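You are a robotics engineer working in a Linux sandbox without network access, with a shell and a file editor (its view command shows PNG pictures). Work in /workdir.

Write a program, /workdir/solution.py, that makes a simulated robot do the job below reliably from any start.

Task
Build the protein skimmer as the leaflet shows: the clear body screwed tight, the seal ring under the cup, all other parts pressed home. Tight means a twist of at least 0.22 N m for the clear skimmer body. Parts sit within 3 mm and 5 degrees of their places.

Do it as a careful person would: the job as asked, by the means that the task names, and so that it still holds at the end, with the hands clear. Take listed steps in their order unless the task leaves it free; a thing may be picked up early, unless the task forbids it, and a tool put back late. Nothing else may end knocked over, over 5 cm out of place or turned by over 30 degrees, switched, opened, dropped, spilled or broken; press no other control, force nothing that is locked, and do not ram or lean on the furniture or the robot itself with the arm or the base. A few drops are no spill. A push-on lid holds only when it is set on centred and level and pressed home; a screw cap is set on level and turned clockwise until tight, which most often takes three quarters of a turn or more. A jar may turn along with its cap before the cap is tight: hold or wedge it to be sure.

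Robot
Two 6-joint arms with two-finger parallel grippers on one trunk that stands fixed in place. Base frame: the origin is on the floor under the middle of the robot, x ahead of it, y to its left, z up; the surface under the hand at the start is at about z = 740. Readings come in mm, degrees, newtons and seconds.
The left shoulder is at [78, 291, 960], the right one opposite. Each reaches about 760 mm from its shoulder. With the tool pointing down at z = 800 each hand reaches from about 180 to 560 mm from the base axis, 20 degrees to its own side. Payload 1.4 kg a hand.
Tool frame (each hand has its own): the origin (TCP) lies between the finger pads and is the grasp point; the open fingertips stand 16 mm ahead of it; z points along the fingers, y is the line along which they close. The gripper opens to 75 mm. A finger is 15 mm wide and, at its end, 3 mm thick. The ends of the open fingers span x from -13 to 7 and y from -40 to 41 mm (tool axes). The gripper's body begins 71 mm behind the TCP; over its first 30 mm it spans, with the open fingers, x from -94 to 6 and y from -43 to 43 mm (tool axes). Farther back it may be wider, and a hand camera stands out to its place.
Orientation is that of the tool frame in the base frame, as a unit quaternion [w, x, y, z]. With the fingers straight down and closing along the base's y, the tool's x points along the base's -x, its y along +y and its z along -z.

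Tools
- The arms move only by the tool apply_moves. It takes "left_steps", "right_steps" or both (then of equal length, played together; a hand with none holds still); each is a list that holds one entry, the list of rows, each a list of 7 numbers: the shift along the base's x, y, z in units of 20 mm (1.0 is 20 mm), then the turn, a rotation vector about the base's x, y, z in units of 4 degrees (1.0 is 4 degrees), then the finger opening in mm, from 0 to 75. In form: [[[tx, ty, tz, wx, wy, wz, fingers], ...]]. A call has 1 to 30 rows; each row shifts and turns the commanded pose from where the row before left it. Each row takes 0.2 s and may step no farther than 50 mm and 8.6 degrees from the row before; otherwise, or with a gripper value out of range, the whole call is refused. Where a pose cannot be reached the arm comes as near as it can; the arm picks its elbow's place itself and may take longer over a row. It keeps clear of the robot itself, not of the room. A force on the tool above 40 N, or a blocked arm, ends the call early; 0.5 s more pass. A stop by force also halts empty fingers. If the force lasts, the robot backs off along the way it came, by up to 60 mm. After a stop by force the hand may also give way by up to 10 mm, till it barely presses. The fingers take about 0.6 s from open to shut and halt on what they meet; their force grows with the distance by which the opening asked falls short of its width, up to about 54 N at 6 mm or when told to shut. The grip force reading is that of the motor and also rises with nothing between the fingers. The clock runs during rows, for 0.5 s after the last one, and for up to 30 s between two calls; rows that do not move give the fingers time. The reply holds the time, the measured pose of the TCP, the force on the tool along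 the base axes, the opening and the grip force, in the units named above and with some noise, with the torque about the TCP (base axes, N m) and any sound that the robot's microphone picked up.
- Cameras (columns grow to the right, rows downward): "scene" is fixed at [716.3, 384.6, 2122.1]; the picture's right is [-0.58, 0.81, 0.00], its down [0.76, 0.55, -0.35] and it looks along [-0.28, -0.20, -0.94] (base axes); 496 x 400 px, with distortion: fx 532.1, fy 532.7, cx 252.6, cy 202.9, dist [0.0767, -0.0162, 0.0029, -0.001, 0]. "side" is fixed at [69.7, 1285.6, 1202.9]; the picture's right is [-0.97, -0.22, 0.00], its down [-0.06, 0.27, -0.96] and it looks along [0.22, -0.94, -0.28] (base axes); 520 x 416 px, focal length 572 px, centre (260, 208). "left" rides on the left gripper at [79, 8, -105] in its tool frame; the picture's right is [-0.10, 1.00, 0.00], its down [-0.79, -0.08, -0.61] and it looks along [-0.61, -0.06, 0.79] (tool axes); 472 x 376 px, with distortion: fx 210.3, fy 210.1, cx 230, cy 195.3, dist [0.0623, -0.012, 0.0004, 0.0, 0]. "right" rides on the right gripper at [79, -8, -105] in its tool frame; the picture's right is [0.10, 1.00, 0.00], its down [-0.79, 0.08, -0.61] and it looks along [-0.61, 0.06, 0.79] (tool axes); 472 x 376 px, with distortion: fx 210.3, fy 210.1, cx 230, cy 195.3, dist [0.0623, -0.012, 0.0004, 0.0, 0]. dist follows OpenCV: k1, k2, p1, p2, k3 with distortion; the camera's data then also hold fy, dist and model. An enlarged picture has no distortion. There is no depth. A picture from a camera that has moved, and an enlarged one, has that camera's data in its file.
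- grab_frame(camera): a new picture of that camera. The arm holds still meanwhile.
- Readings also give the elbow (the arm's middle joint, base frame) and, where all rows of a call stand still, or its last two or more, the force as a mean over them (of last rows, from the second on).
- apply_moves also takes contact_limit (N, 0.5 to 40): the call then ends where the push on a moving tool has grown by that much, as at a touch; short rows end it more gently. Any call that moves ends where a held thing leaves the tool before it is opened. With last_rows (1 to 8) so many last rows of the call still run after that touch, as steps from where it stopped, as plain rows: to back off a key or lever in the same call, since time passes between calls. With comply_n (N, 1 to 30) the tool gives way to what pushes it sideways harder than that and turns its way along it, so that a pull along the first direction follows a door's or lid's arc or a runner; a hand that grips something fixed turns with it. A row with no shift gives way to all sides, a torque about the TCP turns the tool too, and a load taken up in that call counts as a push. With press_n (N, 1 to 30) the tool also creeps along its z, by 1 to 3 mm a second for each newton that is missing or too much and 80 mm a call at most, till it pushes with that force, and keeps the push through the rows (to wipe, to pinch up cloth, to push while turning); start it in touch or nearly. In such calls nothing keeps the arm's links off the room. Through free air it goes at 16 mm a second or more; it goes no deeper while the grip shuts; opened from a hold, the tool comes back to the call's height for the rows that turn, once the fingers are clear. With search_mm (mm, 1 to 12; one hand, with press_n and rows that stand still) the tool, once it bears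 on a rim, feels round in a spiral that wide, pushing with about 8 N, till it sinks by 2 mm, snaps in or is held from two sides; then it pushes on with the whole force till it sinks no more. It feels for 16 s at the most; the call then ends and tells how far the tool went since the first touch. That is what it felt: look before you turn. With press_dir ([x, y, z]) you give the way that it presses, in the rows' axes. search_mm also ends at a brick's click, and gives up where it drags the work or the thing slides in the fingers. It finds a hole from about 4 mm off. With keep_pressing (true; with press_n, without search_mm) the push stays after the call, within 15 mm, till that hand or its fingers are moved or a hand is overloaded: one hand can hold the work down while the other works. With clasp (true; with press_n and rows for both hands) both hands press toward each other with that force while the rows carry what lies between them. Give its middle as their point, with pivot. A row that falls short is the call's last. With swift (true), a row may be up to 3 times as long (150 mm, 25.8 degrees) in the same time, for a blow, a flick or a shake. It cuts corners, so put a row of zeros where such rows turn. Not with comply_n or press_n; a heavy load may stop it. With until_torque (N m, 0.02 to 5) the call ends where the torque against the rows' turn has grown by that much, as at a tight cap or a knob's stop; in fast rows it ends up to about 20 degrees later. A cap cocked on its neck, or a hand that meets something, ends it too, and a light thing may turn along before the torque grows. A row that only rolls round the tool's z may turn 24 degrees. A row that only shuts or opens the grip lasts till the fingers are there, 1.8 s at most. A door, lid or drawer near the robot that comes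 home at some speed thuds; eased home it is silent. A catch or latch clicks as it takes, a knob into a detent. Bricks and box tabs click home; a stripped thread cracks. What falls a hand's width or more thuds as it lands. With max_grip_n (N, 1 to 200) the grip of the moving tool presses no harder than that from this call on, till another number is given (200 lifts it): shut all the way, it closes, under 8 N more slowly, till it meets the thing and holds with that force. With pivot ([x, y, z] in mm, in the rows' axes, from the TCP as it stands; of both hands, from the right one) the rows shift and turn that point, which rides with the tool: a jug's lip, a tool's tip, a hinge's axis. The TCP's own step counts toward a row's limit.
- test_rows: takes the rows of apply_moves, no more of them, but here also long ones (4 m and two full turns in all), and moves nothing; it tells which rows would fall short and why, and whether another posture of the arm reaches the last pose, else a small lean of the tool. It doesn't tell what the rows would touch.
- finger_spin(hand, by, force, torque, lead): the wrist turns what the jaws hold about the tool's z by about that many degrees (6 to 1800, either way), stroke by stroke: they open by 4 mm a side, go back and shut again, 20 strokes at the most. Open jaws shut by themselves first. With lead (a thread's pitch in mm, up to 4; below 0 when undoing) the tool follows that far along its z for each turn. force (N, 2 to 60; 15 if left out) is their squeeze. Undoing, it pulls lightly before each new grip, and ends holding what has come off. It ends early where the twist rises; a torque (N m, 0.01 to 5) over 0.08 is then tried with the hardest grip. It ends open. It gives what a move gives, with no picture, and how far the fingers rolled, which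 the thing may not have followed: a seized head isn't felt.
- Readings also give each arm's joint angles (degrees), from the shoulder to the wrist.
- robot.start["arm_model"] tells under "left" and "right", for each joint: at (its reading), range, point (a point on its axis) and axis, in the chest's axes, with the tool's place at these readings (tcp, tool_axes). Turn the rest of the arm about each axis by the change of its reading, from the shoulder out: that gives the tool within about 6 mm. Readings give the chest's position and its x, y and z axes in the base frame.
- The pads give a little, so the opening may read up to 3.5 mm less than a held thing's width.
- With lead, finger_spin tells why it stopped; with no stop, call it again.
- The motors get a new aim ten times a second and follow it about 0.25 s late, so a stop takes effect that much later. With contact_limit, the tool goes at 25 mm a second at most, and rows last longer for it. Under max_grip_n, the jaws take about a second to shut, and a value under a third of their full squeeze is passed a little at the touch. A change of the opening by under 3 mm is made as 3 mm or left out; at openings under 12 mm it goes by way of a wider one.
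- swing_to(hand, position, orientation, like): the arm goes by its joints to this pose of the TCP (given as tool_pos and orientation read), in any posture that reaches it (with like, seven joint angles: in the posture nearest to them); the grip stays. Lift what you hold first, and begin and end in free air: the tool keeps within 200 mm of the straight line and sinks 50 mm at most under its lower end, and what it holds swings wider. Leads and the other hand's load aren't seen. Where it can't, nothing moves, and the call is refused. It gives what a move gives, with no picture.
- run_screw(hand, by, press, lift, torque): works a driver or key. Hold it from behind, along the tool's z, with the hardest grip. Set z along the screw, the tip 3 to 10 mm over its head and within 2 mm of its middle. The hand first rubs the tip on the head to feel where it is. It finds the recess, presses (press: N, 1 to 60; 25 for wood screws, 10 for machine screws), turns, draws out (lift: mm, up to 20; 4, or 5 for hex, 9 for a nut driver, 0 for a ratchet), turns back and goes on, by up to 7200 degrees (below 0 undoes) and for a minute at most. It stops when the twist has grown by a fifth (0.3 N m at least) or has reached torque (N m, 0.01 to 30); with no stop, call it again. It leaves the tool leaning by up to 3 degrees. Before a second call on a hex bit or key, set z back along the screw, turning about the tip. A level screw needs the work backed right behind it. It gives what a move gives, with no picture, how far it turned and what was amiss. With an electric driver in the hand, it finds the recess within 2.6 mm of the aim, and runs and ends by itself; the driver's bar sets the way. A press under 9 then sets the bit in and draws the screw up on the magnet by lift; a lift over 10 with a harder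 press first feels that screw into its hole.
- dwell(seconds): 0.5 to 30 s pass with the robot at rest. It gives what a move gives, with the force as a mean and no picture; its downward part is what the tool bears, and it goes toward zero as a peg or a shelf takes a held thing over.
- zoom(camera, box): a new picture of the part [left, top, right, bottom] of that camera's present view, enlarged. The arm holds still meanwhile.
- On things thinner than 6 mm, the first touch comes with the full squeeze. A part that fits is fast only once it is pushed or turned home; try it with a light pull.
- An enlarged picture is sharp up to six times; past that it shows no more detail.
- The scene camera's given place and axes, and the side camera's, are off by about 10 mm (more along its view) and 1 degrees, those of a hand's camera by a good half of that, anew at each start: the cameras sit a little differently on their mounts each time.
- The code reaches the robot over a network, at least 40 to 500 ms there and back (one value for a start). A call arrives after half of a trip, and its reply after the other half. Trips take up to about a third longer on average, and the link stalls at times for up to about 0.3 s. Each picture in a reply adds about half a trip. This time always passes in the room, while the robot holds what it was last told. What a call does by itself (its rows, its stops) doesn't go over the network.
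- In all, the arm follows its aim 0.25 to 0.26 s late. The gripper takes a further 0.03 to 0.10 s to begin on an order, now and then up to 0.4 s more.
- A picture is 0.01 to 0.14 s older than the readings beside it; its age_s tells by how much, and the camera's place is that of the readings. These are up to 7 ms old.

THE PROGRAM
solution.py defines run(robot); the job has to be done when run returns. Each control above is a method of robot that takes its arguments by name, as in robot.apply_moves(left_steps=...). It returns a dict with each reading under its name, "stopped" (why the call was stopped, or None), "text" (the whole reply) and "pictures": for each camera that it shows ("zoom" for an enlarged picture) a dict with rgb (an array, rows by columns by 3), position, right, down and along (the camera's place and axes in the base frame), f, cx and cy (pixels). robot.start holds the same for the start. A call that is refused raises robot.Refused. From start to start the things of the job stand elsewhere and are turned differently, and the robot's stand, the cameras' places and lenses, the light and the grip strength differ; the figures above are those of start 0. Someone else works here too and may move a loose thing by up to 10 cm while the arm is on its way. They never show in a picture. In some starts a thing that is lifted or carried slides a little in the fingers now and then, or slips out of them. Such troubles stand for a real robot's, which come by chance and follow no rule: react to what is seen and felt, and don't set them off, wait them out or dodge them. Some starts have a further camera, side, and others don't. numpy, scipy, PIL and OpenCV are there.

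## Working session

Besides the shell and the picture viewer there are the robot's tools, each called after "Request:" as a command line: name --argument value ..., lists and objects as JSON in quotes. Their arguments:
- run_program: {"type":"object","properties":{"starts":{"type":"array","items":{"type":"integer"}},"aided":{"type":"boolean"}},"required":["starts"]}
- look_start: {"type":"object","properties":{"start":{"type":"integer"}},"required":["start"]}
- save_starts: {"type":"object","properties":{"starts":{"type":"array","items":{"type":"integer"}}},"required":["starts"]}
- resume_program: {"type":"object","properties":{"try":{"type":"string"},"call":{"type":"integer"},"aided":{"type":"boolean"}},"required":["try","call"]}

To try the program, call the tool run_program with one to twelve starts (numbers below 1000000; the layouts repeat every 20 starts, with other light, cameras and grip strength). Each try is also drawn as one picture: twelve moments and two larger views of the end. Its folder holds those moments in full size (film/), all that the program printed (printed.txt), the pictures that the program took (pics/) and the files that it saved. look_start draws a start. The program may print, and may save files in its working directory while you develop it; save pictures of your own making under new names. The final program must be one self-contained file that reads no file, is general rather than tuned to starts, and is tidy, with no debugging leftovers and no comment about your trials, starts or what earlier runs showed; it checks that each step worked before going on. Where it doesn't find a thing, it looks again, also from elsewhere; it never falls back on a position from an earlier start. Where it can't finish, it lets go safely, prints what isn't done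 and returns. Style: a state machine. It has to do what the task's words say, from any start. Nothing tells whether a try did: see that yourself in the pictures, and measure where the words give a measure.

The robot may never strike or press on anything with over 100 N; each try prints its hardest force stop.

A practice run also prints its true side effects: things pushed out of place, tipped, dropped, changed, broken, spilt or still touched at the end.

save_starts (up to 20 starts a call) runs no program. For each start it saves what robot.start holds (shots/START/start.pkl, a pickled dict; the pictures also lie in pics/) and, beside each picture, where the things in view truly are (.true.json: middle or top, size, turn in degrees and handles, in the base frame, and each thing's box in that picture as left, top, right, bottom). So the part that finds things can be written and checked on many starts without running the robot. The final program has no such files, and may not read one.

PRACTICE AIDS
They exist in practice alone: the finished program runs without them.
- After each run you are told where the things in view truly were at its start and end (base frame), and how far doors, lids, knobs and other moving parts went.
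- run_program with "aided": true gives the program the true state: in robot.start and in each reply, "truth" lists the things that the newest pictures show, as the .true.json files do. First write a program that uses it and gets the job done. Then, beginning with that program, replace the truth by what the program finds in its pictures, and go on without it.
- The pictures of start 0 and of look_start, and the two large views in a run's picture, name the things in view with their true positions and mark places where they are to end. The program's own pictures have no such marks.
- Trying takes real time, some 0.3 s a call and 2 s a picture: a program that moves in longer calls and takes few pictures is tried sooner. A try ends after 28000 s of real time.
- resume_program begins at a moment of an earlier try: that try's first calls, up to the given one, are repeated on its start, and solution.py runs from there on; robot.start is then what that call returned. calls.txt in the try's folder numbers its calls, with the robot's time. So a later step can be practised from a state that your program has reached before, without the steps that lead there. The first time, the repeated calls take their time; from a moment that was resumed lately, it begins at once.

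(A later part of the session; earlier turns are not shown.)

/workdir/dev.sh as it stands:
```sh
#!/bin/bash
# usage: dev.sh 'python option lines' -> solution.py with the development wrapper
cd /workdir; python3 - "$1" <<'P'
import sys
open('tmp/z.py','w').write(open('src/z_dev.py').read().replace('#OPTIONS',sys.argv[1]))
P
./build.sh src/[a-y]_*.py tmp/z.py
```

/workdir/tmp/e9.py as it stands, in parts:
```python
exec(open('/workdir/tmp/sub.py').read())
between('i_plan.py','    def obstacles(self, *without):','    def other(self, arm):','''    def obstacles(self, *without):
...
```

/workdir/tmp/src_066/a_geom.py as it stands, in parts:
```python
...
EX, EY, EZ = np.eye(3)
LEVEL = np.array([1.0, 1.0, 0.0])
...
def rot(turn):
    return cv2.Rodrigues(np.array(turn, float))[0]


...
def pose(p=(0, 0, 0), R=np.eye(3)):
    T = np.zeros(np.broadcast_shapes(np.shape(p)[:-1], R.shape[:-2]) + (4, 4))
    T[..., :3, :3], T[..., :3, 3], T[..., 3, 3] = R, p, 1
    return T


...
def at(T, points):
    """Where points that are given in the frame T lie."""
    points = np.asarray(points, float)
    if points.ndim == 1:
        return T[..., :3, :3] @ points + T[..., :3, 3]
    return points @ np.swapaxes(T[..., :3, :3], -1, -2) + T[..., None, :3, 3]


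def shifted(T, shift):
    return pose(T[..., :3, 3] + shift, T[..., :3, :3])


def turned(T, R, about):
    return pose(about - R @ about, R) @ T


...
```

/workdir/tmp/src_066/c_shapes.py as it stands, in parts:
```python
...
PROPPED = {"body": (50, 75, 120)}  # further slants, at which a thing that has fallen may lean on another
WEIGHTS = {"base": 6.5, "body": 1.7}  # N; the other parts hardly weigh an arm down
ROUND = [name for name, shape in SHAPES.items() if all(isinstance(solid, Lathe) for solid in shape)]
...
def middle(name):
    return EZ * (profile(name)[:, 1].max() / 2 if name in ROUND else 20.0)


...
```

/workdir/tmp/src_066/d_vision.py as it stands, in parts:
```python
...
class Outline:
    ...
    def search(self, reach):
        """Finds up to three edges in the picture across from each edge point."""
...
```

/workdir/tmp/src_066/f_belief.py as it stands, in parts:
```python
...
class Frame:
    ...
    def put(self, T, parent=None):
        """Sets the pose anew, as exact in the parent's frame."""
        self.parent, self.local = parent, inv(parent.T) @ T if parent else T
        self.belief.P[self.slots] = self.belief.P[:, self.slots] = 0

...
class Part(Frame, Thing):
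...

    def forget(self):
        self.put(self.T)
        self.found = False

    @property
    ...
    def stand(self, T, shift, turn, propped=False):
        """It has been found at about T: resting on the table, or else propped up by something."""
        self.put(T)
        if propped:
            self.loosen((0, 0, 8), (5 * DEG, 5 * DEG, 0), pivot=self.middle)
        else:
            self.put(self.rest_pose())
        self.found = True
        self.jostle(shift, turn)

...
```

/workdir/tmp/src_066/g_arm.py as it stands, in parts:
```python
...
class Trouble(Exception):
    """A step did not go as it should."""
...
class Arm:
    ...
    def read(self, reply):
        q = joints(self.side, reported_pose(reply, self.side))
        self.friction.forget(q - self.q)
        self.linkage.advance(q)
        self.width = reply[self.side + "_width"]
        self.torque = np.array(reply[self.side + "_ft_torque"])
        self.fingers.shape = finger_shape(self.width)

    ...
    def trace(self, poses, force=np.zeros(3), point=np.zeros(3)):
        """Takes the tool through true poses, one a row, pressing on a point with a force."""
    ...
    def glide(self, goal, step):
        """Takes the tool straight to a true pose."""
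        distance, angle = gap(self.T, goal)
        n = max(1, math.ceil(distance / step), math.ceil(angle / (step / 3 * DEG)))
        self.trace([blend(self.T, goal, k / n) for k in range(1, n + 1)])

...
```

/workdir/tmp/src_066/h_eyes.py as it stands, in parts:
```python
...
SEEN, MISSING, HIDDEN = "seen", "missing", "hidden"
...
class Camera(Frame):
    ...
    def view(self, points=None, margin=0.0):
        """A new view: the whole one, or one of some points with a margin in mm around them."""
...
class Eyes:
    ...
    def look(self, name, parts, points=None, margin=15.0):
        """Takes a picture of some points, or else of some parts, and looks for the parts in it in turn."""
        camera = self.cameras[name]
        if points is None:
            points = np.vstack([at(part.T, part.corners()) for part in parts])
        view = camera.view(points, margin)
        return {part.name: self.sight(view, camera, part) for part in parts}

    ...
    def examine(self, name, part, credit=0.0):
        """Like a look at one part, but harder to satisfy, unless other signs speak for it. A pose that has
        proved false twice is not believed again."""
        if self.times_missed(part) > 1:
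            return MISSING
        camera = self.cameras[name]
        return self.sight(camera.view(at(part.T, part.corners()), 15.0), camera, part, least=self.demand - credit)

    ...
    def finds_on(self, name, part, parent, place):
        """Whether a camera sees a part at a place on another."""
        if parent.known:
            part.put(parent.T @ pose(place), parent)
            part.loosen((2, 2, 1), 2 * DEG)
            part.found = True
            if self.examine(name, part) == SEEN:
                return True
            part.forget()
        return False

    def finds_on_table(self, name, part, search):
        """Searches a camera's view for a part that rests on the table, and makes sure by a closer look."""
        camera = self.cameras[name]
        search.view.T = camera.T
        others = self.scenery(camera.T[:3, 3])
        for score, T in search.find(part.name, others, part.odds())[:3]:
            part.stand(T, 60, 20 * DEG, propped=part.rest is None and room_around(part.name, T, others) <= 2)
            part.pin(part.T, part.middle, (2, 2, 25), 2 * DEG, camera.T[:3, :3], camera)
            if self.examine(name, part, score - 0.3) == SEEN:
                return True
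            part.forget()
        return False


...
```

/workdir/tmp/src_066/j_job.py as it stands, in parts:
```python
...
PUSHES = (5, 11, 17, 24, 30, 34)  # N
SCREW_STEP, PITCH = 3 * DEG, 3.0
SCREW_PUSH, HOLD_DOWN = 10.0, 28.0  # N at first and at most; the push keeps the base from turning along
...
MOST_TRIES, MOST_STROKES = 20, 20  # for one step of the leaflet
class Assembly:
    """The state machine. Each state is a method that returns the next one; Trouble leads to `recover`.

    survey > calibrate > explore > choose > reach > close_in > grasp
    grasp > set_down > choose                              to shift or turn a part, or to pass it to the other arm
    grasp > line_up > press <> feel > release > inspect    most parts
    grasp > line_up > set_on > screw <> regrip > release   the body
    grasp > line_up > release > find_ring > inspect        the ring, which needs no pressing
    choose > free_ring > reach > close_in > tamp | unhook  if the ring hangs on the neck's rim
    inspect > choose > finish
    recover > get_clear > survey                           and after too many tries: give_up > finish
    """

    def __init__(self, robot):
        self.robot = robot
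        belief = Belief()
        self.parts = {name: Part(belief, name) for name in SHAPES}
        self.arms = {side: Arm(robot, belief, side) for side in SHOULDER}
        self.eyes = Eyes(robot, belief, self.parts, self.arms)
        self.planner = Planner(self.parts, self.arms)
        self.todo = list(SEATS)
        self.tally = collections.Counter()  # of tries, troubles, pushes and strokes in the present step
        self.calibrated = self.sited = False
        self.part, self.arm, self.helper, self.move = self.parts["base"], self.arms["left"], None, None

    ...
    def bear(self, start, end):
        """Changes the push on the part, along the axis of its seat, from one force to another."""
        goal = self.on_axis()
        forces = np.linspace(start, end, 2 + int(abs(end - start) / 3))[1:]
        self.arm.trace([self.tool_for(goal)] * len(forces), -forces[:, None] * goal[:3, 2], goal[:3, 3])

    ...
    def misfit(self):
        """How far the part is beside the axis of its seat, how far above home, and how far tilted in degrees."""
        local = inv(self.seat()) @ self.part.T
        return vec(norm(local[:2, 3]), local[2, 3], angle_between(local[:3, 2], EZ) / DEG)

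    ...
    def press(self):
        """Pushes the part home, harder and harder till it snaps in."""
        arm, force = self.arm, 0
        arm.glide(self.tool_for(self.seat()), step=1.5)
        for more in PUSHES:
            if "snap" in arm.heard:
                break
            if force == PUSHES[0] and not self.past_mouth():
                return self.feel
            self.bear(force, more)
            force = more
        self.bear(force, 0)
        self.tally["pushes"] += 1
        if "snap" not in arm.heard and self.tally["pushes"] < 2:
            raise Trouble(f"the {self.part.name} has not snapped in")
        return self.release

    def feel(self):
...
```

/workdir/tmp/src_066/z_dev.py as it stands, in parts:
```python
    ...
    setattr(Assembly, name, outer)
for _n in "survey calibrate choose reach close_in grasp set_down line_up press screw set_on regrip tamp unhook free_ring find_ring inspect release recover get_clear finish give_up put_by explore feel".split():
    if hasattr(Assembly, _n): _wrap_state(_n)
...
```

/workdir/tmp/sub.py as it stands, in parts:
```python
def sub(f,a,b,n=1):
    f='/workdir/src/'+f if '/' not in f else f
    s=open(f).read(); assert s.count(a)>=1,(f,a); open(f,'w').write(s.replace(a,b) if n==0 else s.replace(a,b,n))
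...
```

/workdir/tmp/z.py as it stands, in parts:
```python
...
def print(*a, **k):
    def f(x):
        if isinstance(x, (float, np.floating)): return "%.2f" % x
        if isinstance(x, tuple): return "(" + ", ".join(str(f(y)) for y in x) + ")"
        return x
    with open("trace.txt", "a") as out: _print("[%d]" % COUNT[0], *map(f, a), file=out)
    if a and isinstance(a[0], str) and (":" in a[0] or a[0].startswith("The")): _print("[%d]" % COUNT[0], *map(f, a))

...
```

```bash
cd /workdir && sed -n 38,60p src/f_belief.py && python3 - <<'P'
exec(open('tmp/sub.py').read())
sub('src/c_shapes.py','''WEIGHTS = {''','''SAME_ENDS = ("pipe", "tube")  # their ends look alike, yet only the top takes the knob or the muffler
WEIGHTS = {''')
sub('src/f_belief.py','''    def forget(self):
        self.put(self.T)
        self.found = False
''','''    def forget(self, last=None):
        """Its pose now only tells where it was last known to be."""
        self.put(self.T if last is None else last)
        self.found = False
''')
sub('src/f_belief.py','''        """It has been found at about T: resting on the table, or else propped up by something."""
        self.put(T)
''','''        """It has been found at about T: resting on the table, or else propped up by something. If its ends look
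        alike, it is taken to point as before, or else away from where its foot was when it fell."""
        centre = at(T, middle(self.name))
        if self.name in SAME_ENDS and T[:3, 2] @ (100 * self.axis + (centre - self.origin) * LEVEL) < 0:
            T = turned(T, rot(math.pi * EZ), centre)
        self.put(T)
''')
sub('src/h_eyes.py','''        if parent.known:
            part.put(parent.T @ pose(place), parent)''','''        if parent.known:
            last = part.T
            part.put(parent.T @ pose(place), parent)''')
sub('src/h_eyes.py','''            if self.examine(name, part) == SEEN:
                return True
            part.forget()''','''            if self.examine(name, part) == SEEN:
                return True
            part.forget(last)''')
sub('src/h_eyes.py','''        camera = self.cameras[name]
        search.view.T = camera.T''','''        camera, last = self.cameras[name], part.T
        search.view.T = camera.T''')
sub('src/h_eyes.py','''score - 0.3) == SEEN:
                return True
            part.forget()''','''score - 0.3) == SEEN:
                return True
            part.forget(last)''')
sub('src/j_job.py','''        self.tally["pushes"] += 1
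        if "snap" not in arm.heard and self.tally["pushes"] < 2:
            raise Trouble(f"the {self.part.name} has not snapped in")
        return self.release
''','''        return self.release if "snap" in arm.heard else self.tug

    def tug(self):
        """No snap has been heard, so a light pull tells whether the part is fast."""
        height = self.misfit()[1]
        self.arm.glide(shifted(self.arm.T, TUG * EZ), step=1.5)
        if self.misfit()[1] > height + TUG / 2:
            raise Trouble(f"the {self.part.name} has not snapped in")
        self.bear(0, 0)
        return self.release
''')
sub('src/j_job.py','''SCREW_STEP, PITCH =''','''TUG = 6.0  # mm by which the soft arm is told to rise for a light pull
SCREW_STEP, PITCH =''')
sub('src/j_job.py','of tries, troubles, pushes and strokes','of tries, troubles and strokes')
sub('src/j_job.py','''    grasp > line_up > press <> feel > release > inspect    most parts
''','''    grasp > line_up > press <> feel > release > inspect    most parts
    press > tug > release                                  if no snap is heard
''')
P
grep -n "\.stand(\|\.forget(" src/*.py
python3 - <<'P'
import glob,os
calls=[l.split() for l in open('runs/066_start182/calls.txt')]
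pc=[int(c[0]) for c in calls if c[3] in('zoom','grab_frame')]
pics=sorted(int(os.path.basename(f)[:3]) for f in glob.glob('runs/066_start182/pics/*.png')); pics=[p for p in pics if p]
print(len(pc),len(pics),[(p,c) for p,c in zip(pics,pc) if 505<p<514])
P
grep -n "== choose lid" runs/067_start182/trace.txt; grep -n "drop test\|== recover\|== choose" runs/061_start174/trace.txt | sed -n 8,20p
```

```text
        self.belief = belief
        self.slots = belief.enlist(self, 6)
        self.put(T, parent)

    @property
    def T(self):
        return self.parent.T @ self.local if self.parent else self.local

    def put(self, T, parent=None):
        """Sets the pose anew, as exact in the parent's frame."""
        self.parent, self.local = parent, inv(parent.T) @ T if parent else T
        self.belief.P[self.slots] = self.belief.P[:, self.slots] = 0

    def correct(self, step):
        self.local = self.local @ pose(step[:3], rot(step[3:]))

    def own_slope(self, pivot):
        T = self.T
        return moved_pivot(T[:3, 3], pivot) @ np.kron(np.eye(2), T[:3, :3])

    def slope(self, pivot):
        """The twist of this frame about a pivot for each of the filter's corrections."""
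        J = self.parent.slope(pivot) if self.parent else np.zeros((6, len(self.belief.P)))
src/g_arm.py:82:        self.friction.forget(q - self.q)
src/g_arm.py:142:        part.forget()
src/h_eyes.py:162:            part.forget(last)
src/h_eyes.py:171:            part.stand(T, 60, 20 * DEG, propped=part.rest is None and room_around(part.name, T, others) <= 2)
src/h_eyes.py:175:            part.forget(last)
src/j_job.py:249:                    part.forget()
304 304 [(506, 459), (507, 460), (508, 461), (509, 462), (512, 465), (513, 466)]
603:[389] == choose lid right wall 560 cpu 64 [0.05 0.37 0.09]
638:[394] == choose pipe left wall 814 cpu 66 [ 0.05 -0.03  0.13]
698:[429] == choose knob right wall 897 cpu 74 [0.07 0.18 0.08]
717:[442] drop test: the tube in row 2 of 12
721:[443] == recover tube right wall 916 cpu 74 [228.05  59.56   0.3 ]
738:[461] == choose tube right wall 933 cpu 76 [214.92 -46.57  90.  ]
770:[485] == choose tube right wall 975 cpu 79 [184.02 -46.63  90.06]
788:[498] == recover tube right wall 1000 cpu 83 [183.65 -46.52  90.15]
804:[506] == choose tube right wall 1008 cpu 83 [184.23 -46.56  90.16]
823:[520] == recover tube right wall 1030 cpu 87 [183.96 -46.38  90.23]
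842:[538] == choose tube right wall 1061 cpu 88 [281.8  -46.62  89.94]
875:[563] == choose tube right wall 1108 cpu 92 [112.62 -46.55  90.05]
894:[577] == recover tube right wall 1130 cpu 95 [112.06 -46.45  90.15]
910:[585] == choose tube right wall 1138 cpu 96 [112.78 -46.48  90.15]
```

```bash
cd /workdir && ./dev.sh 'RESUME=("067_start182",389,"choose")
def SEED(job,robot):
    for arm in job.arms.values():
        r=robot.dwell(seconds=0.5); arm.read(r); arm.command=forward(arm.side,arm.lead(arm.q,0)); arm.command_known=False; arm.opening=min(75.0,arm.width)
    return "recover"'
```

```text
(no output)
```

Request:
resume_program --try "066_start182" --call 462 --aided true

```text
start 182: the program ran to its end; ended at 1092 s after 292 calls; force stops 0; side effects: none; picture: runs/073_start182/film.png
truly, at the start (base frame, mm): skimmer base middle [290.0, 31.0, 773.0], turned -152.0 degrees; black seal ring middle [514.0, -179.0, 761.0], turned -87.0 degrees; red bubble plate middle [342.0, 233.0, 750.0], turned -143.0 degrees; clear skimmer body middle [508.0, 69.0, 773.0], turned -10.0 degrees; collection cup middle [313.0, -276.0, 771.0], turned -97.0 degrees; red cup lid middle [225.0, -289.0, 753.0], turned 105.0 degrees; grey drain pipe middle [272.0, 351.0, 797.0], turned -106.0 degrees; red level knob middle [382.0, 373.0, 754.0], turned -29.0 degrees; blue air tube middle [518.0, -261.0, 800.0], turned -87.0 degrees; white air muffler middle [198.0, -102.0, 753.0], turned -32.0 degrees; skimmer parts holder middle [516.0, -209.0, 754.0], turned -87.0 degrees
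truly, at the end (base frame, mm): skimmer base middle [290.0, 31.0, 773.0], turned -153.0 degrees; black seal ring middle [290.0, 31.0, 893.0], turned 26.0 degrees; red bubble plate middle [290.0, 31.0, 798.0], turned -174.0 degrees; clear skimmer body middle [290.0, 31.0, 842.0], turned 60.0 degrees; collection cup middle [290.0, 31.0, 926.0], turned -69.0 degrees; red cup lid middle [290.0, 31.0, 964.0], turned -150.0 degrees; grey drain pipe middle [230.0, 0.0, 826.0], turned -18.0 degrees; red level knob middle [230.0, 0.0, 881.0], turned -126.0 degrees; blue air tube middle [349.0, 62.0, 840.0], turned 157.0 degrees; white air muffler middle [349.0, 62.0, 897.0], turned -128.0 degrees
[426] grasp: the pipe has slipped out of the fingers
[681] The skimmer is built.
wall 881 cpu 45 calls 681
```

```bash
cd /workdir && ./dev.sh 'RESUME=("061_start174",443,"recover")'
```

```text
(no output)
```

Request:
resume_program --try "061_start174" --call 443 --aided true

```text
start 174: the program ran to its end; ended at 1052 s after 182 calls; force stops 0; side effects: none; picture: runs/074_start174/film.png
truly, at the start (base frame, mm): skimmer base middle [379.0, -73.0, 773.0], turned 118.0 degrees; black seal ring middle [490.0, -277.0, 761.0], turned -95.0 degrees; red bubble plate middle [442.0, 105.0, 750.0], turned 33.0 degrees; clear skimmer body middle [590.0, 346.0, 773.0], turned -113.0 degrees; collection cup middle [357.0, -410.0, 771.0], turned 176.0 degrees; red cup lid middle [589.0, -237.0, 753.0], turned -87.0 degrees; grey drain pipe middle [405.0, 335.0, 797.0], turned -87.0 degrees; red level knob middle [543.0, -30.0, 754.0], turned -100.0 degrees; blue air tube middle [482.0, -359.0, 800.0], turned -95.0 degrees; white air muffler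 middle [440.0, -473.0, 753.0], turned -160.0 degrees; skimmer parts holder middle [487.0, -307.0, 754.0], turned -95.0 degrees
truly, at the end (base frame, mm): skimmer base middle [379.0, -73.0, 773.0], turned 118.0 degrees; black seal ring middle [379.0, -73.0, 893.0], turned 40.0 degrees; red bubble plate middle [379.0, -73.0, 798.0], turned 22.0 degrees; clear skimmer body middle [379.0, -73.0, 842.0], turned -129.0 degrees; collection cup middle [379.0, -73.0, 926.0], turned -132.0 degrees; red cup lid middle [379.0, -73.0, 964.0], turned -54.0 degrees; grey drain pipe middle [347.0, -13.0, 826.0], turned -59.0 degrees; red level knob middle [347.0, -13.0, 881.0], turned 116.0 degrees; blue air tube middle [410.0, -131.0, 840.0], turned -179.0 degrees; white air muffler middle [410.0, -131.0, 897.0], turned -75.0 degrees
[508] close_in: the tube is not where it was
[625] The skimmer is built.
wall 835 cpu 34 calls 625
```

```bash
cd /workdir && grep -h "snap\|== tug" runs/073_start182/trace.txt runs/074_start174/trace.txt | cut -c1-150; ./tr.sh 073_start182 418 428 | cut -c1-170; grep -n "== press knob" runs/071_start156/trace.txt; sed -i 's/ explore feel"/ explore feel tug"/' src/z_dev.py; ./dev.sh '_press=Assembly.press
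def _muted(self):
    s=_press(self)
    if s==self.release:
        print("   muted",repr(self.arm.heard)); self.arm.heard=""; return self.tug
    return s
_muted.__name__="press"
Assembly.press=_muted'
```

```text
[532]    ~ apply l 3 t874 [227.7  -2.4 872.2] F [ 1.7 -1.4 24.6] M [-0.07 -0.15 -0.07] w 18.40 53.80  {'heard': 'snap'} 
[574]    ~ apply l 3 t936 [229.1  -0.1 888.3] F [ 0.9 -1.3 23. ] M [0.09 0.   0.02] w 26.80 53.90  {'heard': 'snap'} 
[610]    ~ apply r 3 t990 [346.2  73.5 889.6] F [2.9 2.3 8. ] M [ 0.04  0.04 -0.02] w 6.70 54.40  {'heard': 'snap'} 
[672]    ~ apply r 3 t1076 [338.1  76.7 917.3] F [ 0.   0.4 19.4] M [-0.28  0.07 -0.02] w 24.90 53.00  {'heard': 'snap'} 
[570]    ~ apply r 3 t949 [ 412.3 -143.4  876.3] F [-0.3  1.2 10. ] M [ 0.  -0.1  0. ] w 6.50 55.70  {'heard': 'snap'} 
[616]    ~ apply r 3 t1032 [ 410.1 -139.2  907.1] F [ 0.4  0.5 23.2] M [ 0.18 -0.11 -0.02] w 24.90 55.90  {'heard': 'snap'} 
[418] l 1 [260.8 355.2 802.9] F [-1.2 0.8 2.4] M [-0.02 0.08 -0.01] w 36.90 0 
[419] o left pipe 0.90/0/118/0.4
[420] l 8 [255.4 358.8 782.1] F [-0.4 -0.6 2.1] M [-0.01 0.05 0] w 36.90 0.10 
[421] o left pipe 0.86/1/117/1.0
[422] l 8 [247.7 362.9 761.7] F [0.3 -0.6 0.9] M [-0.01 0.05 0.03] w 36.90 0 
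[422] == close_in pipe left [359.56 -17.85 89.95]
[423] l 8 [245.8 363.9 758] F [0.4 -0.7 2.3] M [-0.08 0.01 0.08] w 36.90 0 
[424] o left pipe 0.89/0/119/0.7
[424] truth [210, 384, 750] 90 -118 [738, 762] base [290, 31, 773] -153 0
[424] == grasp pipe left [359.67 -17.86 89.94]
[425] l 2 [245.5 364.4 758] F [-0.4 -1.1 1.5] M [0.02 0.02 0.01] w 18.60 54.10 
[426] l 8 [242.1 365.7 783.5] F [0.6 0.8 -2.8] M [0.04 -0.05 -0.02] w 0 40.80 stopped in row 6 (left hand): the held thing left the tool; the comman 
[426] grasp: the pipe has slipped out of the fingers
[426] truth [207, 386, 750] 90 -118 [737, 763] base [290, 31, 773] -153 0
[426] == recover pipe left [360.72 7.33 88.95]
[427] ~ swing l 0 [241.6 365.7 783.4] F [2.4 -0.1 -1.2] M [0.02 0.06 0] w 0 41.80 
[427] truth [207, 386, 750] 90 -118 [737, 763] base [290, 31, 773] -153 0
[427] == get_clear pipe left [360.72 7.33 88.95]
[428] l 2 [241 365.6 783.3] F [0.5 0.5 0] M [-0.01 0.02 0] w 37 0 
234:[678] == press knob left wall 269 cpu 53 [ 0.83 17.03  0.34]
299:[708] == press knob left wall 324 cpu 58 [0.26 0.13 0.57]
```

Request:
run_program --starts '[184,186,188,190]' --aided true

```text
start 184: the program ran to its end; ended at 857 s after 552 calls; force stops 0; side effects: none; picture: runs/075_start184/film.png
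truly, at the start (base frame, mm): skimmer base middle [433.0, -98.0, 773.0], turned 140.0 degrees; black seal ring middle [568.0, -265.0, 761.0], turned -86.0 degrees; red bubble plate middle [357.0, 70.0, 750.0], turned 113.0 degrees; clear skimmer body middle [495.0, 140.0, 773.0], turned -146.0 degrees; collection cup middle [610.0, -559.0, 771.0], turned 111.0 degrees; red cup lid middle [616.0, -19.0, 753.0], turned 91.0 degrees; grey drain pipe middle [546.0, 332.0, 797.0], turned -74.0 degrees; red level knob middle [377.0, 150.0, 754.0], turned 29.0 degrees; blue air tube middle [573.0, -347.0, 800.0], turned -86.0 degrees; white air muffler middle [374.0, -437.0, 753.0], turned -169.0 degrees
truly, at the end (base frame, mm): skimmer base middle [429.0, -96.0, 773.0], turned 140.0 degrees; black seal ring middle [429.0, -97.0, 893.0], turned -56.0 degrees; red bubble plate middle [429.0, -96.0, 798.0], turned 108.0 degrees; clear skimmer body middle [429.0, -96.0, 842.0], turned 58.0 degrees; collection cup middle [429.0, -96.0, 926.0], turned 166.0 degrees; red cup lid middle [429.0, -96.0, 964.0], turned 67.0 degrees; grey drain pipe middle [377.0, -53.0, 826.0], turned -128.0 degrees; red level knob middle [377.0, -53.0, 881.0], turned -103.0 degrees; blue air tube middle [479.0, -139.0, 840.0], turned -39.0 degrees; white air muffler middle [479.0, -139.0, 897.0], turned -62.0 degrees
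[552] The skimmer is built.
wall 841 cpu 82 calls 552

start 186: the program ran to its end; ended at 867 s after 530 calls; force stops 0; side effects: none; picture: runs/075_start186/film.png
truly, at the start (base frame, mm): skimmer base middle [345.0, 33.0, 773.0], turned 20.0 degrees; black seal ring middle [536.0, -41.0, 761.0], turned -106.0 degrees; red bubble plate middle [493.0, 236.0, 750.0], turned -112.0 degrees; clear skimmer body middle [328.0, 257.0, 773.0], turned -17.0 degrees; collection cup middle [483.0, -254.0, 771.0], turned 136.0 degrees; red cup lid middle [275.0, -295.0, 753.0], turned 154.0 degrees; grey drain pipe middle [498.0, 501.0, 797.0], turned -115.0 degrees; red level knob middle [285.0, 170.0, 754.0], turned 5.0 degrees; blue air tube middle [514.0, -119.0, 800.0], turned -106.0 degrees; white air muffler middle [280.0, -136.0, 753.0], turned -93.0 degrees; leaflet middle [721.0, 171.0, 873.0], turned -94.0 degrees; skimmer parts holder middle [528.0, -69.0, 754.0], turned -106.0 degrees
truly, at the end (base frame, mm): skimmer base middle [345.0, 33.0, 773.0], turned 20.0 degrees; black seal ring middle [345.0, 33.0, 893.0], turned -45.0 degrees; red bubble plate middle [345.0, 33.0, 798.0], turned -153.0 degrees; clear skimmer body middle [345.0, 33.0, 842.0], turned 113.0 degrees; collection cup middle [345.0, 33.0, 926.0], turned -174.0 degrees; red cup lid middle [345.0, 33.0, 964.0], turned 122.0 degrees; grey drain pipe middle [409.0, 56.0, 826.0], turned 172.0 degrees; red level knob middle [409.0, 56.0, 881.0], turned 52.0 degrees; blue air tube middle [283.0, 10.0, 840.0], turned 119.0 degrees; white air muffler middle [283.0, 10.0, 897.0], turned -75.0 degrees
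[530] The skimmer is built.
wall 846 cpu 97 calls 530

start 188: the program ran to its end; ended at 852 s after 592 calls; force stops 0; side effects: none; picture: runs/075_start188/film.png
truly, at the start (base frame, mm): skimmer base middle [444.0, 5.0, 773.0], turned -67.0 degrees; black seal ring middle [358.0, -266.0, 761.0], turned -56.0 degrees; red bubble plate middle [267.0, -131.0, 750.0], turned -11.0 degrees; clear skimmer body middle [606.0, 386.0, 773.0], turned -140.0 degrees; collection cup middle [580.0, -488.0, 771.0], turned 150.0 degrees; red cup lid middle [305.0, 45.0, 753.0], turned -116.0 degrees; grey drain pipe middle [521.0, 224.0, 797.0], turned -57.0 degrees; red level knob middle [454.0, 315.0, 754.0], turned 175.0 degrees; blue air tube middle [404.0, -333.0, 800.0], turned -56.0 degrees; white air muffler middle [572.0, -110.0, 753.0], turned -112.0 degrees; skimmer parts holder middle [374.0, -290.0, 754.0], turned -56.0 degrees
truly, at the end (base frame, mm): skimmer base middle [345.0, -81.0, 773.0], turned 106.0 degrees; black seal ring middle [346.0, -81.0, 893.0], turned -51.0 degrees; red bubble plate middle [345.0, -81.0, 798.0], turned -79.0 degrees; clear skimmer body middle [345.0, -81.0, 842.0], turned 130.0 degrees; collection cup middle [345.0, -81.0, 926.0], turned -151.0 degrees; red cup lid middle [345.0, -81.0, 964.0], turned -141.0 degrees; grey drain pipe middle [326.0, -16.0, 826.0], turned 93.0 degrees; red level knob middle [326.0, -16.0, 881.0], turned -139.0 degrees; blue air tube middle [364.0, -145.0, 840.0], turned -82.0 degrees; white air muffler middle [364.0, -145.0, 897.0], turned -71.0 degrees; skimmer parts holder middle [372.0, -289.0, 754.0], turned -57.0 degrees
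[592] The skimmer is built.
wall 845 cpu 86 calls 592

start 190: the program ran to its end; ended at 895 s after 628 calls; force stops 0; side effects: none; picture: runs/075_start190/film.png
truly, at the start (base frame, mm): skimmer base middle [409.0, -75.0, 773.0], turned -127.0 degrees; black seal ring middle [325.0, -251.0, 761.0], turned -88.0 degrees; red bubble plate middle [217.0, -47.0, 750.0], turned 4.0 degrees; clear skimmer body middle [262.0, 459.0, 773.0], turned 108.0 degrees; collection cup middle [441.0, -506.0, 771.0], turned -138.0 degrees; red cup lid middle [227.0, -377.0, 753.0], turned -73.0 degrees; grey drain pipe middle [307.0, 341.0, 797.0], turned -52.0 degrees; red level knob middle [403.0, 102.0, 754.0], turned 49.0 degrees; blue air tube middle [328.0, -332.0, 800.0], turned -88.0 degrees; white air muffler middle [330.0, -411.0, 753.0], turned 18.0 degrees; skimmer parts holder middle [326.0, -280.0, 754.0], turned -88.0 degrees
truly, at the end (base frame, mm): skimmer base middle [345.0, -43.0, 773.0], turned 75.0 degrees; black seal ring middle [345.0, -43.0, 893.0], turned 30.0 degrees; red bubble plate middle [345.0, -43.0, 798.0], turned -72.0 degrees; clear skimmer body middle [345.0, -43.0, 842.0], turned -146.0 degrees; collection cup middle [345.0, -43.0, 926.0], turned -65.0 degrees; red cup lid middle [345.0, -43.0, 964.0], turned -116.0 degrees; grey drain pipe middle [363.0, 23.0, 826.0], turned -49.0 degrees; red level knob middle [363.0, 23.0, 881.0], turned 97.0 degrees; blue air tube middle [328.0, -106.0, 840.0], turned -119.0 degrees; white air muffler middle [328.0, -106.0, 897.0], turned -50.0 degrees; skimmer parts holder middle [325.0, -279.0, 754.0], turned -88.0 degrees
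[628] The skimmer is built.
wall 906 cpu 80 calls 628
```

```bash
cd /workdir && python3 - <<'P'
import re,glob
for f in sorted(glob.glob('runs/075_*/trace.txt')):
    t=open(f).read(); o=[]
    for m in re.finditer(r"muted (.*?)\n(?:.*\n){0,2}?.*== tug (\w+) .*?cpu \d+ \[\s*(\S+)\s+(\S+).*\n.*F \[(.*?)\].*\n",t):
        o.append((m[2],m[1],m[5].split()[2]))
    print(f[5:-10],o)
    L=t.split('\n'); r=[]
    for i,l in enumerate(L):
        if '== tug' in l:
            z=lambda s:float(re.search(r't\d+ \[(.*?)\]',s)[1].split()[2])
            a=[x for x in L[:i] if ' ~ ' in x][-1]; b=[x for x in L[i:] if ' ~ ' in x][0]; r.append(round(z(b)-z(a),1))
    print('  rise',r)
# twist at the end of screwing
for f in sorted(glob.glob('runs/075_*/trace.txt')+glob.glob('runs/067_*/trace.txt')):
    L=open(f).read().split('\n'); i=[k for k,l in enumerate(L) if '== release body' in l][0]
    print(f[5:-10],[re.search(r'M \[(.*?)\]',l)[1].split()[2] for l in L[i-14:i] if ' ~ ' in l])
P
./dev.sh 'RESUME=("071_start156",678,"press")'
```

```text
075_start184 [('plate', "'snap'", '-5.1'), ('cup', "'snap'", '-10.3'), ('lid', "'snap'", '-5.3'), ('pipe', "'snap'", '-7.'), ('knob', "'snap'", '-6.7'), ('tube', "'snap'", '-7.1'), ('muffler', "'snap'", '-5.9')]
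  rise [0.5, 1.6, 0.3, 2.1, 2.5, 1.6, 2.9]
075_start186 [('plate', "'snap'", '-5.3'), ('cup', "'snap'", '-3.3'), ('lid', "'snap'", '-4.4'), ('pipe', "'snap'", '-5.8'), ('knob', "'snap'", '-5.8'), ('tube', "'snap'", '-3.7'), ('muffler', "'snap'", '-5.1')]
  rise [0.6, 0.1, -0.1, 0.6, 1.3, 0.6, 1.0]
075_start188 [('plate', "'snap'", '-6.5'), ('cup', "'snap'", '-7.'), ('lid', "'snap'", '-8.8'), ('pipe', "'snap'", '-4.3'), ('knob', "'snap'", '-2.1'), ('tube', "'snap'", '-6.5'), ('muffler', "'snap'", '-5.3')]
  rise [1.3, 0.5, 0.4, 0.9, 0.7, 0.7, 0.7]
075_start190 [('plate', "'snap'", '-4.'), ('cup', "'snap'", '-6.3'), ('lid', "'snap'", '-6.8'), ('pipe', "'snap'", '-5.9'), ('knob', "'snap'", '-5.9'), ('tube', "'snap'", '-5.4'), ('muffler', "'snap'", '-5.8')]
  rise [0.4, 0.4, 0.9, 1.4, 1.2, 1.2, 0.8]
067_start182 ['0.28', '0.35', '0.33', '0.38', '0.42', '0.1']
067_start189 ['-0.05', '0.33', '0.32', '0.4', '0.46', '0.04']
075_start184 ['0.2', '0.12', '0.28', '0.38', '0.43', '0.14']
075_start186 ['-0.02', '0.32', '0.38', '0.42', '0.']
075_start188 ['0.07', '0.35', '0.39', '0.46', '0.05']
075_start190 ['0.29', '0.35', '0.41', '0.39', '0.44', '0.11']
```

```bash
cd /workdir && tail -3 runs/071_start156/calls.txt; head -2 runs/071_start156/calls.txt
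```

```text
797 1260.6 s zoom
798 1264.0 s apply_moves
799 1268.0 s apply_moves
1 3.6 s apply_moves
2 4.6 s swing_to
```

Request:
resume_program --try "071_start156" --call 678 --aided true

```text
start 156: the program ran to its end; ended at 1515 s after 281 calls; force stops 3, the hardest at 44 N; side effects: none; picture: runs/076_start156/film.png
truly, at the start (base frame, mm): skimmer base middle [288.0, 113.0, 773.0], turned -130.0 degrees; black seal ring middle [286.0, -313.0, 761.0], turned -63.0 degrees; red bubble plate middle [256.0, 325.0, 750.0], turned 78.0 degrees; clear skimmer body middle [457.0, -71.0, 773.0], turned -156.0 degrees; collection cup middle [340.0, -624.0, 771.0], turned -34.0 degrees; red cup lid middle [427.0, -221.0, 753.0], turned -53.0 degrees; grey drain pipe middle [431.0, 245.0, 797.0], turned -104.0 degrees; red level knob middle [474.0, 330.0, 754.0], turned 133.0 degrees; blue air tube middle [324.0, -386.0, 800.0], turned -63.0 degrees; white air muffler middle [258.0, -69.0, 753.0], turned -57.0 degrees; skimmer parts holder middle [300.0, -340.0, 754.0], turned -63.0 degrees; leaflet middle [696.0, -196.0, 873.0], turned -97.0 degrees
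truly, at the end (base frame, mm): skimmer base middle [322.0, 77.0, 773.0], turned 75.0 degrees; black seal ring middle [323.0, 77.0, 893.0], turned -151.0 degrees; red bubble plate middle [322.0, 77.0, 798.0], turned -22.0 degrees; clear skimmer body middle [322.0, 77.0, 842.0], turned 26.0 degrees; collection cup middle [322.0, 77.0, 926.0], turned 64.0 degrees; red cup lid middle [322.0, 77.0, 964.0], turned -19.0 degrees; grey drain pipe middle [340.0, 143.0, 826.0], turned 27.0 degrees; red level knob middle [340.0, 143.0, 881.0], turned 158.0 degrees; blue air tube middle [325.0, -387.0, 800.0], turned -63.0 degrees; white air muffler middle [258.0, -69.0, 753.0], turned -57.0 degrees; skimmer parts holder middle [301.0, -340.0, 754.0], turned -63.0 degrees; purple rock middle [319.0, 796.0, 765.0], turned -5.0 degrees
[687] tug: the knob has not snapped in
[719] tug: the knob has not snapped in
[748] tug: the knob has not snapped in
[778] tug: the knob has not snapped in
[806] press: the left arm was stopped: stopped in row 2 (left hand): the force on the tool passed its limit at 44 N (the readings are from after the stop); the commanded pose is now the measured one
[835] tug: the knob has not snapped in
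[863] press: the left arm was stopped: stopped in row 3 (left hand): the force on the tool passed its limit at 43 N (the readings are from after the stop); the commanded pose is now the measured one
[893] press: the left arm was stopped: stopped in row 2 (left hand): the force on the tool passed its limit at 40 N (the readings are from after the stop); the commanded pose is now the measured one
[920] tug: the knob has not snapped in
[949] tug: the knob has not snapped in
[959] Not fitted: knob, tube, muffler
wall 661 cpu 57 calls 959
```

```bash
cd /workdir && python3 - <<'P'
exec(open('tmp/sub.py').read())
sub('src/j_job.py','''        if self.misfit()[1] > height + TUG / 2:
''','''        if self.misfit()[1] > height + TUG / 2:
            self.tally["tries"] += MOST_TRIES // 4  # so hard a push is not repeated often
''')
P
./build.sh src/[a-y]_*.py && rm -rf tmp/src_077 && cp -r src tmp/src_077 && cp solution.py tmp/final_077.py && awk 'length>120{print FILENAME": "FNR}' solution.py; diff tmp/final_066.py solution.py
```

```text
466a467
> SAME_ENDS = ("pipe", "tube")  # their ends look alike, yet only the top takes the knob or the muffler
1061,1062c1062,1064
<     def forget(self):
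<         self.put(self.T)
---
>     def forget(self, last=None):
>         """Its pose now only tells where it was last known to be."""
>         self.put(self.T if last is None else last)
1089c1091,1095
<         """It has been found at about T: resting on the table, or else propped up by something."""
---
>         """It has been found at about T: resting on the table, or else propped up by something. If its ends look
>         alike, it is taken to point as before, or else away from where its foot was when it fell."""
>         centre = at(T, middle(self.name))
>         if self.name in SAME_ENDS and T[:3, 2] @ (100 * self.axis + (centre - self.origin) * LEVEL) < 0:
>             T = turned(T, rot(math.pi * EZ), centre)
1549a1556
>             last = part.T
1555c1562
<             part.forget()
---
>             part.forget(last)
1560c1567
<         camera = self.cameras[name]
---
>         camera, last = self.cameras[name], part.T
1568c1575
<             part.forget()
---
>             part.forget(last)
2011a2019
> TUG = 6.0  # mm by which the soft arm is told to rise for a light pull
2024a2033
>     press > tug > release                                  if no snap is heard
2040c2049
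<         self.tally = collections.Counter()  # of tries, troubles, pushes and strokes in the present step
---
>         self.tally = collections.Counter()  # of tries, troubles and strokes in the present step
2442,2443c2451,2458
<         self.tally["pushes"] += 1
<         if "snap" not in arm.heard and self.tally["pushes"] < 2:
---
>         return self.release if "snap" in arm.heard else self.tug
> 
>     def tug(self):
>         """No snap has been heard, so a light pull tells whether the part is fast."""
>         height = self.misfit()[1]
>         self.arm.glide(shifted(self.arm.T, TUG * EZ), step=1.5)
>         if self.misfit()[1] > height + TUG / 2:
>             self.tally["tries"] += MOST_TRIES // 4  # so hard a push is not repeated often
2444a2460
>         self.bear(0, 0)
```

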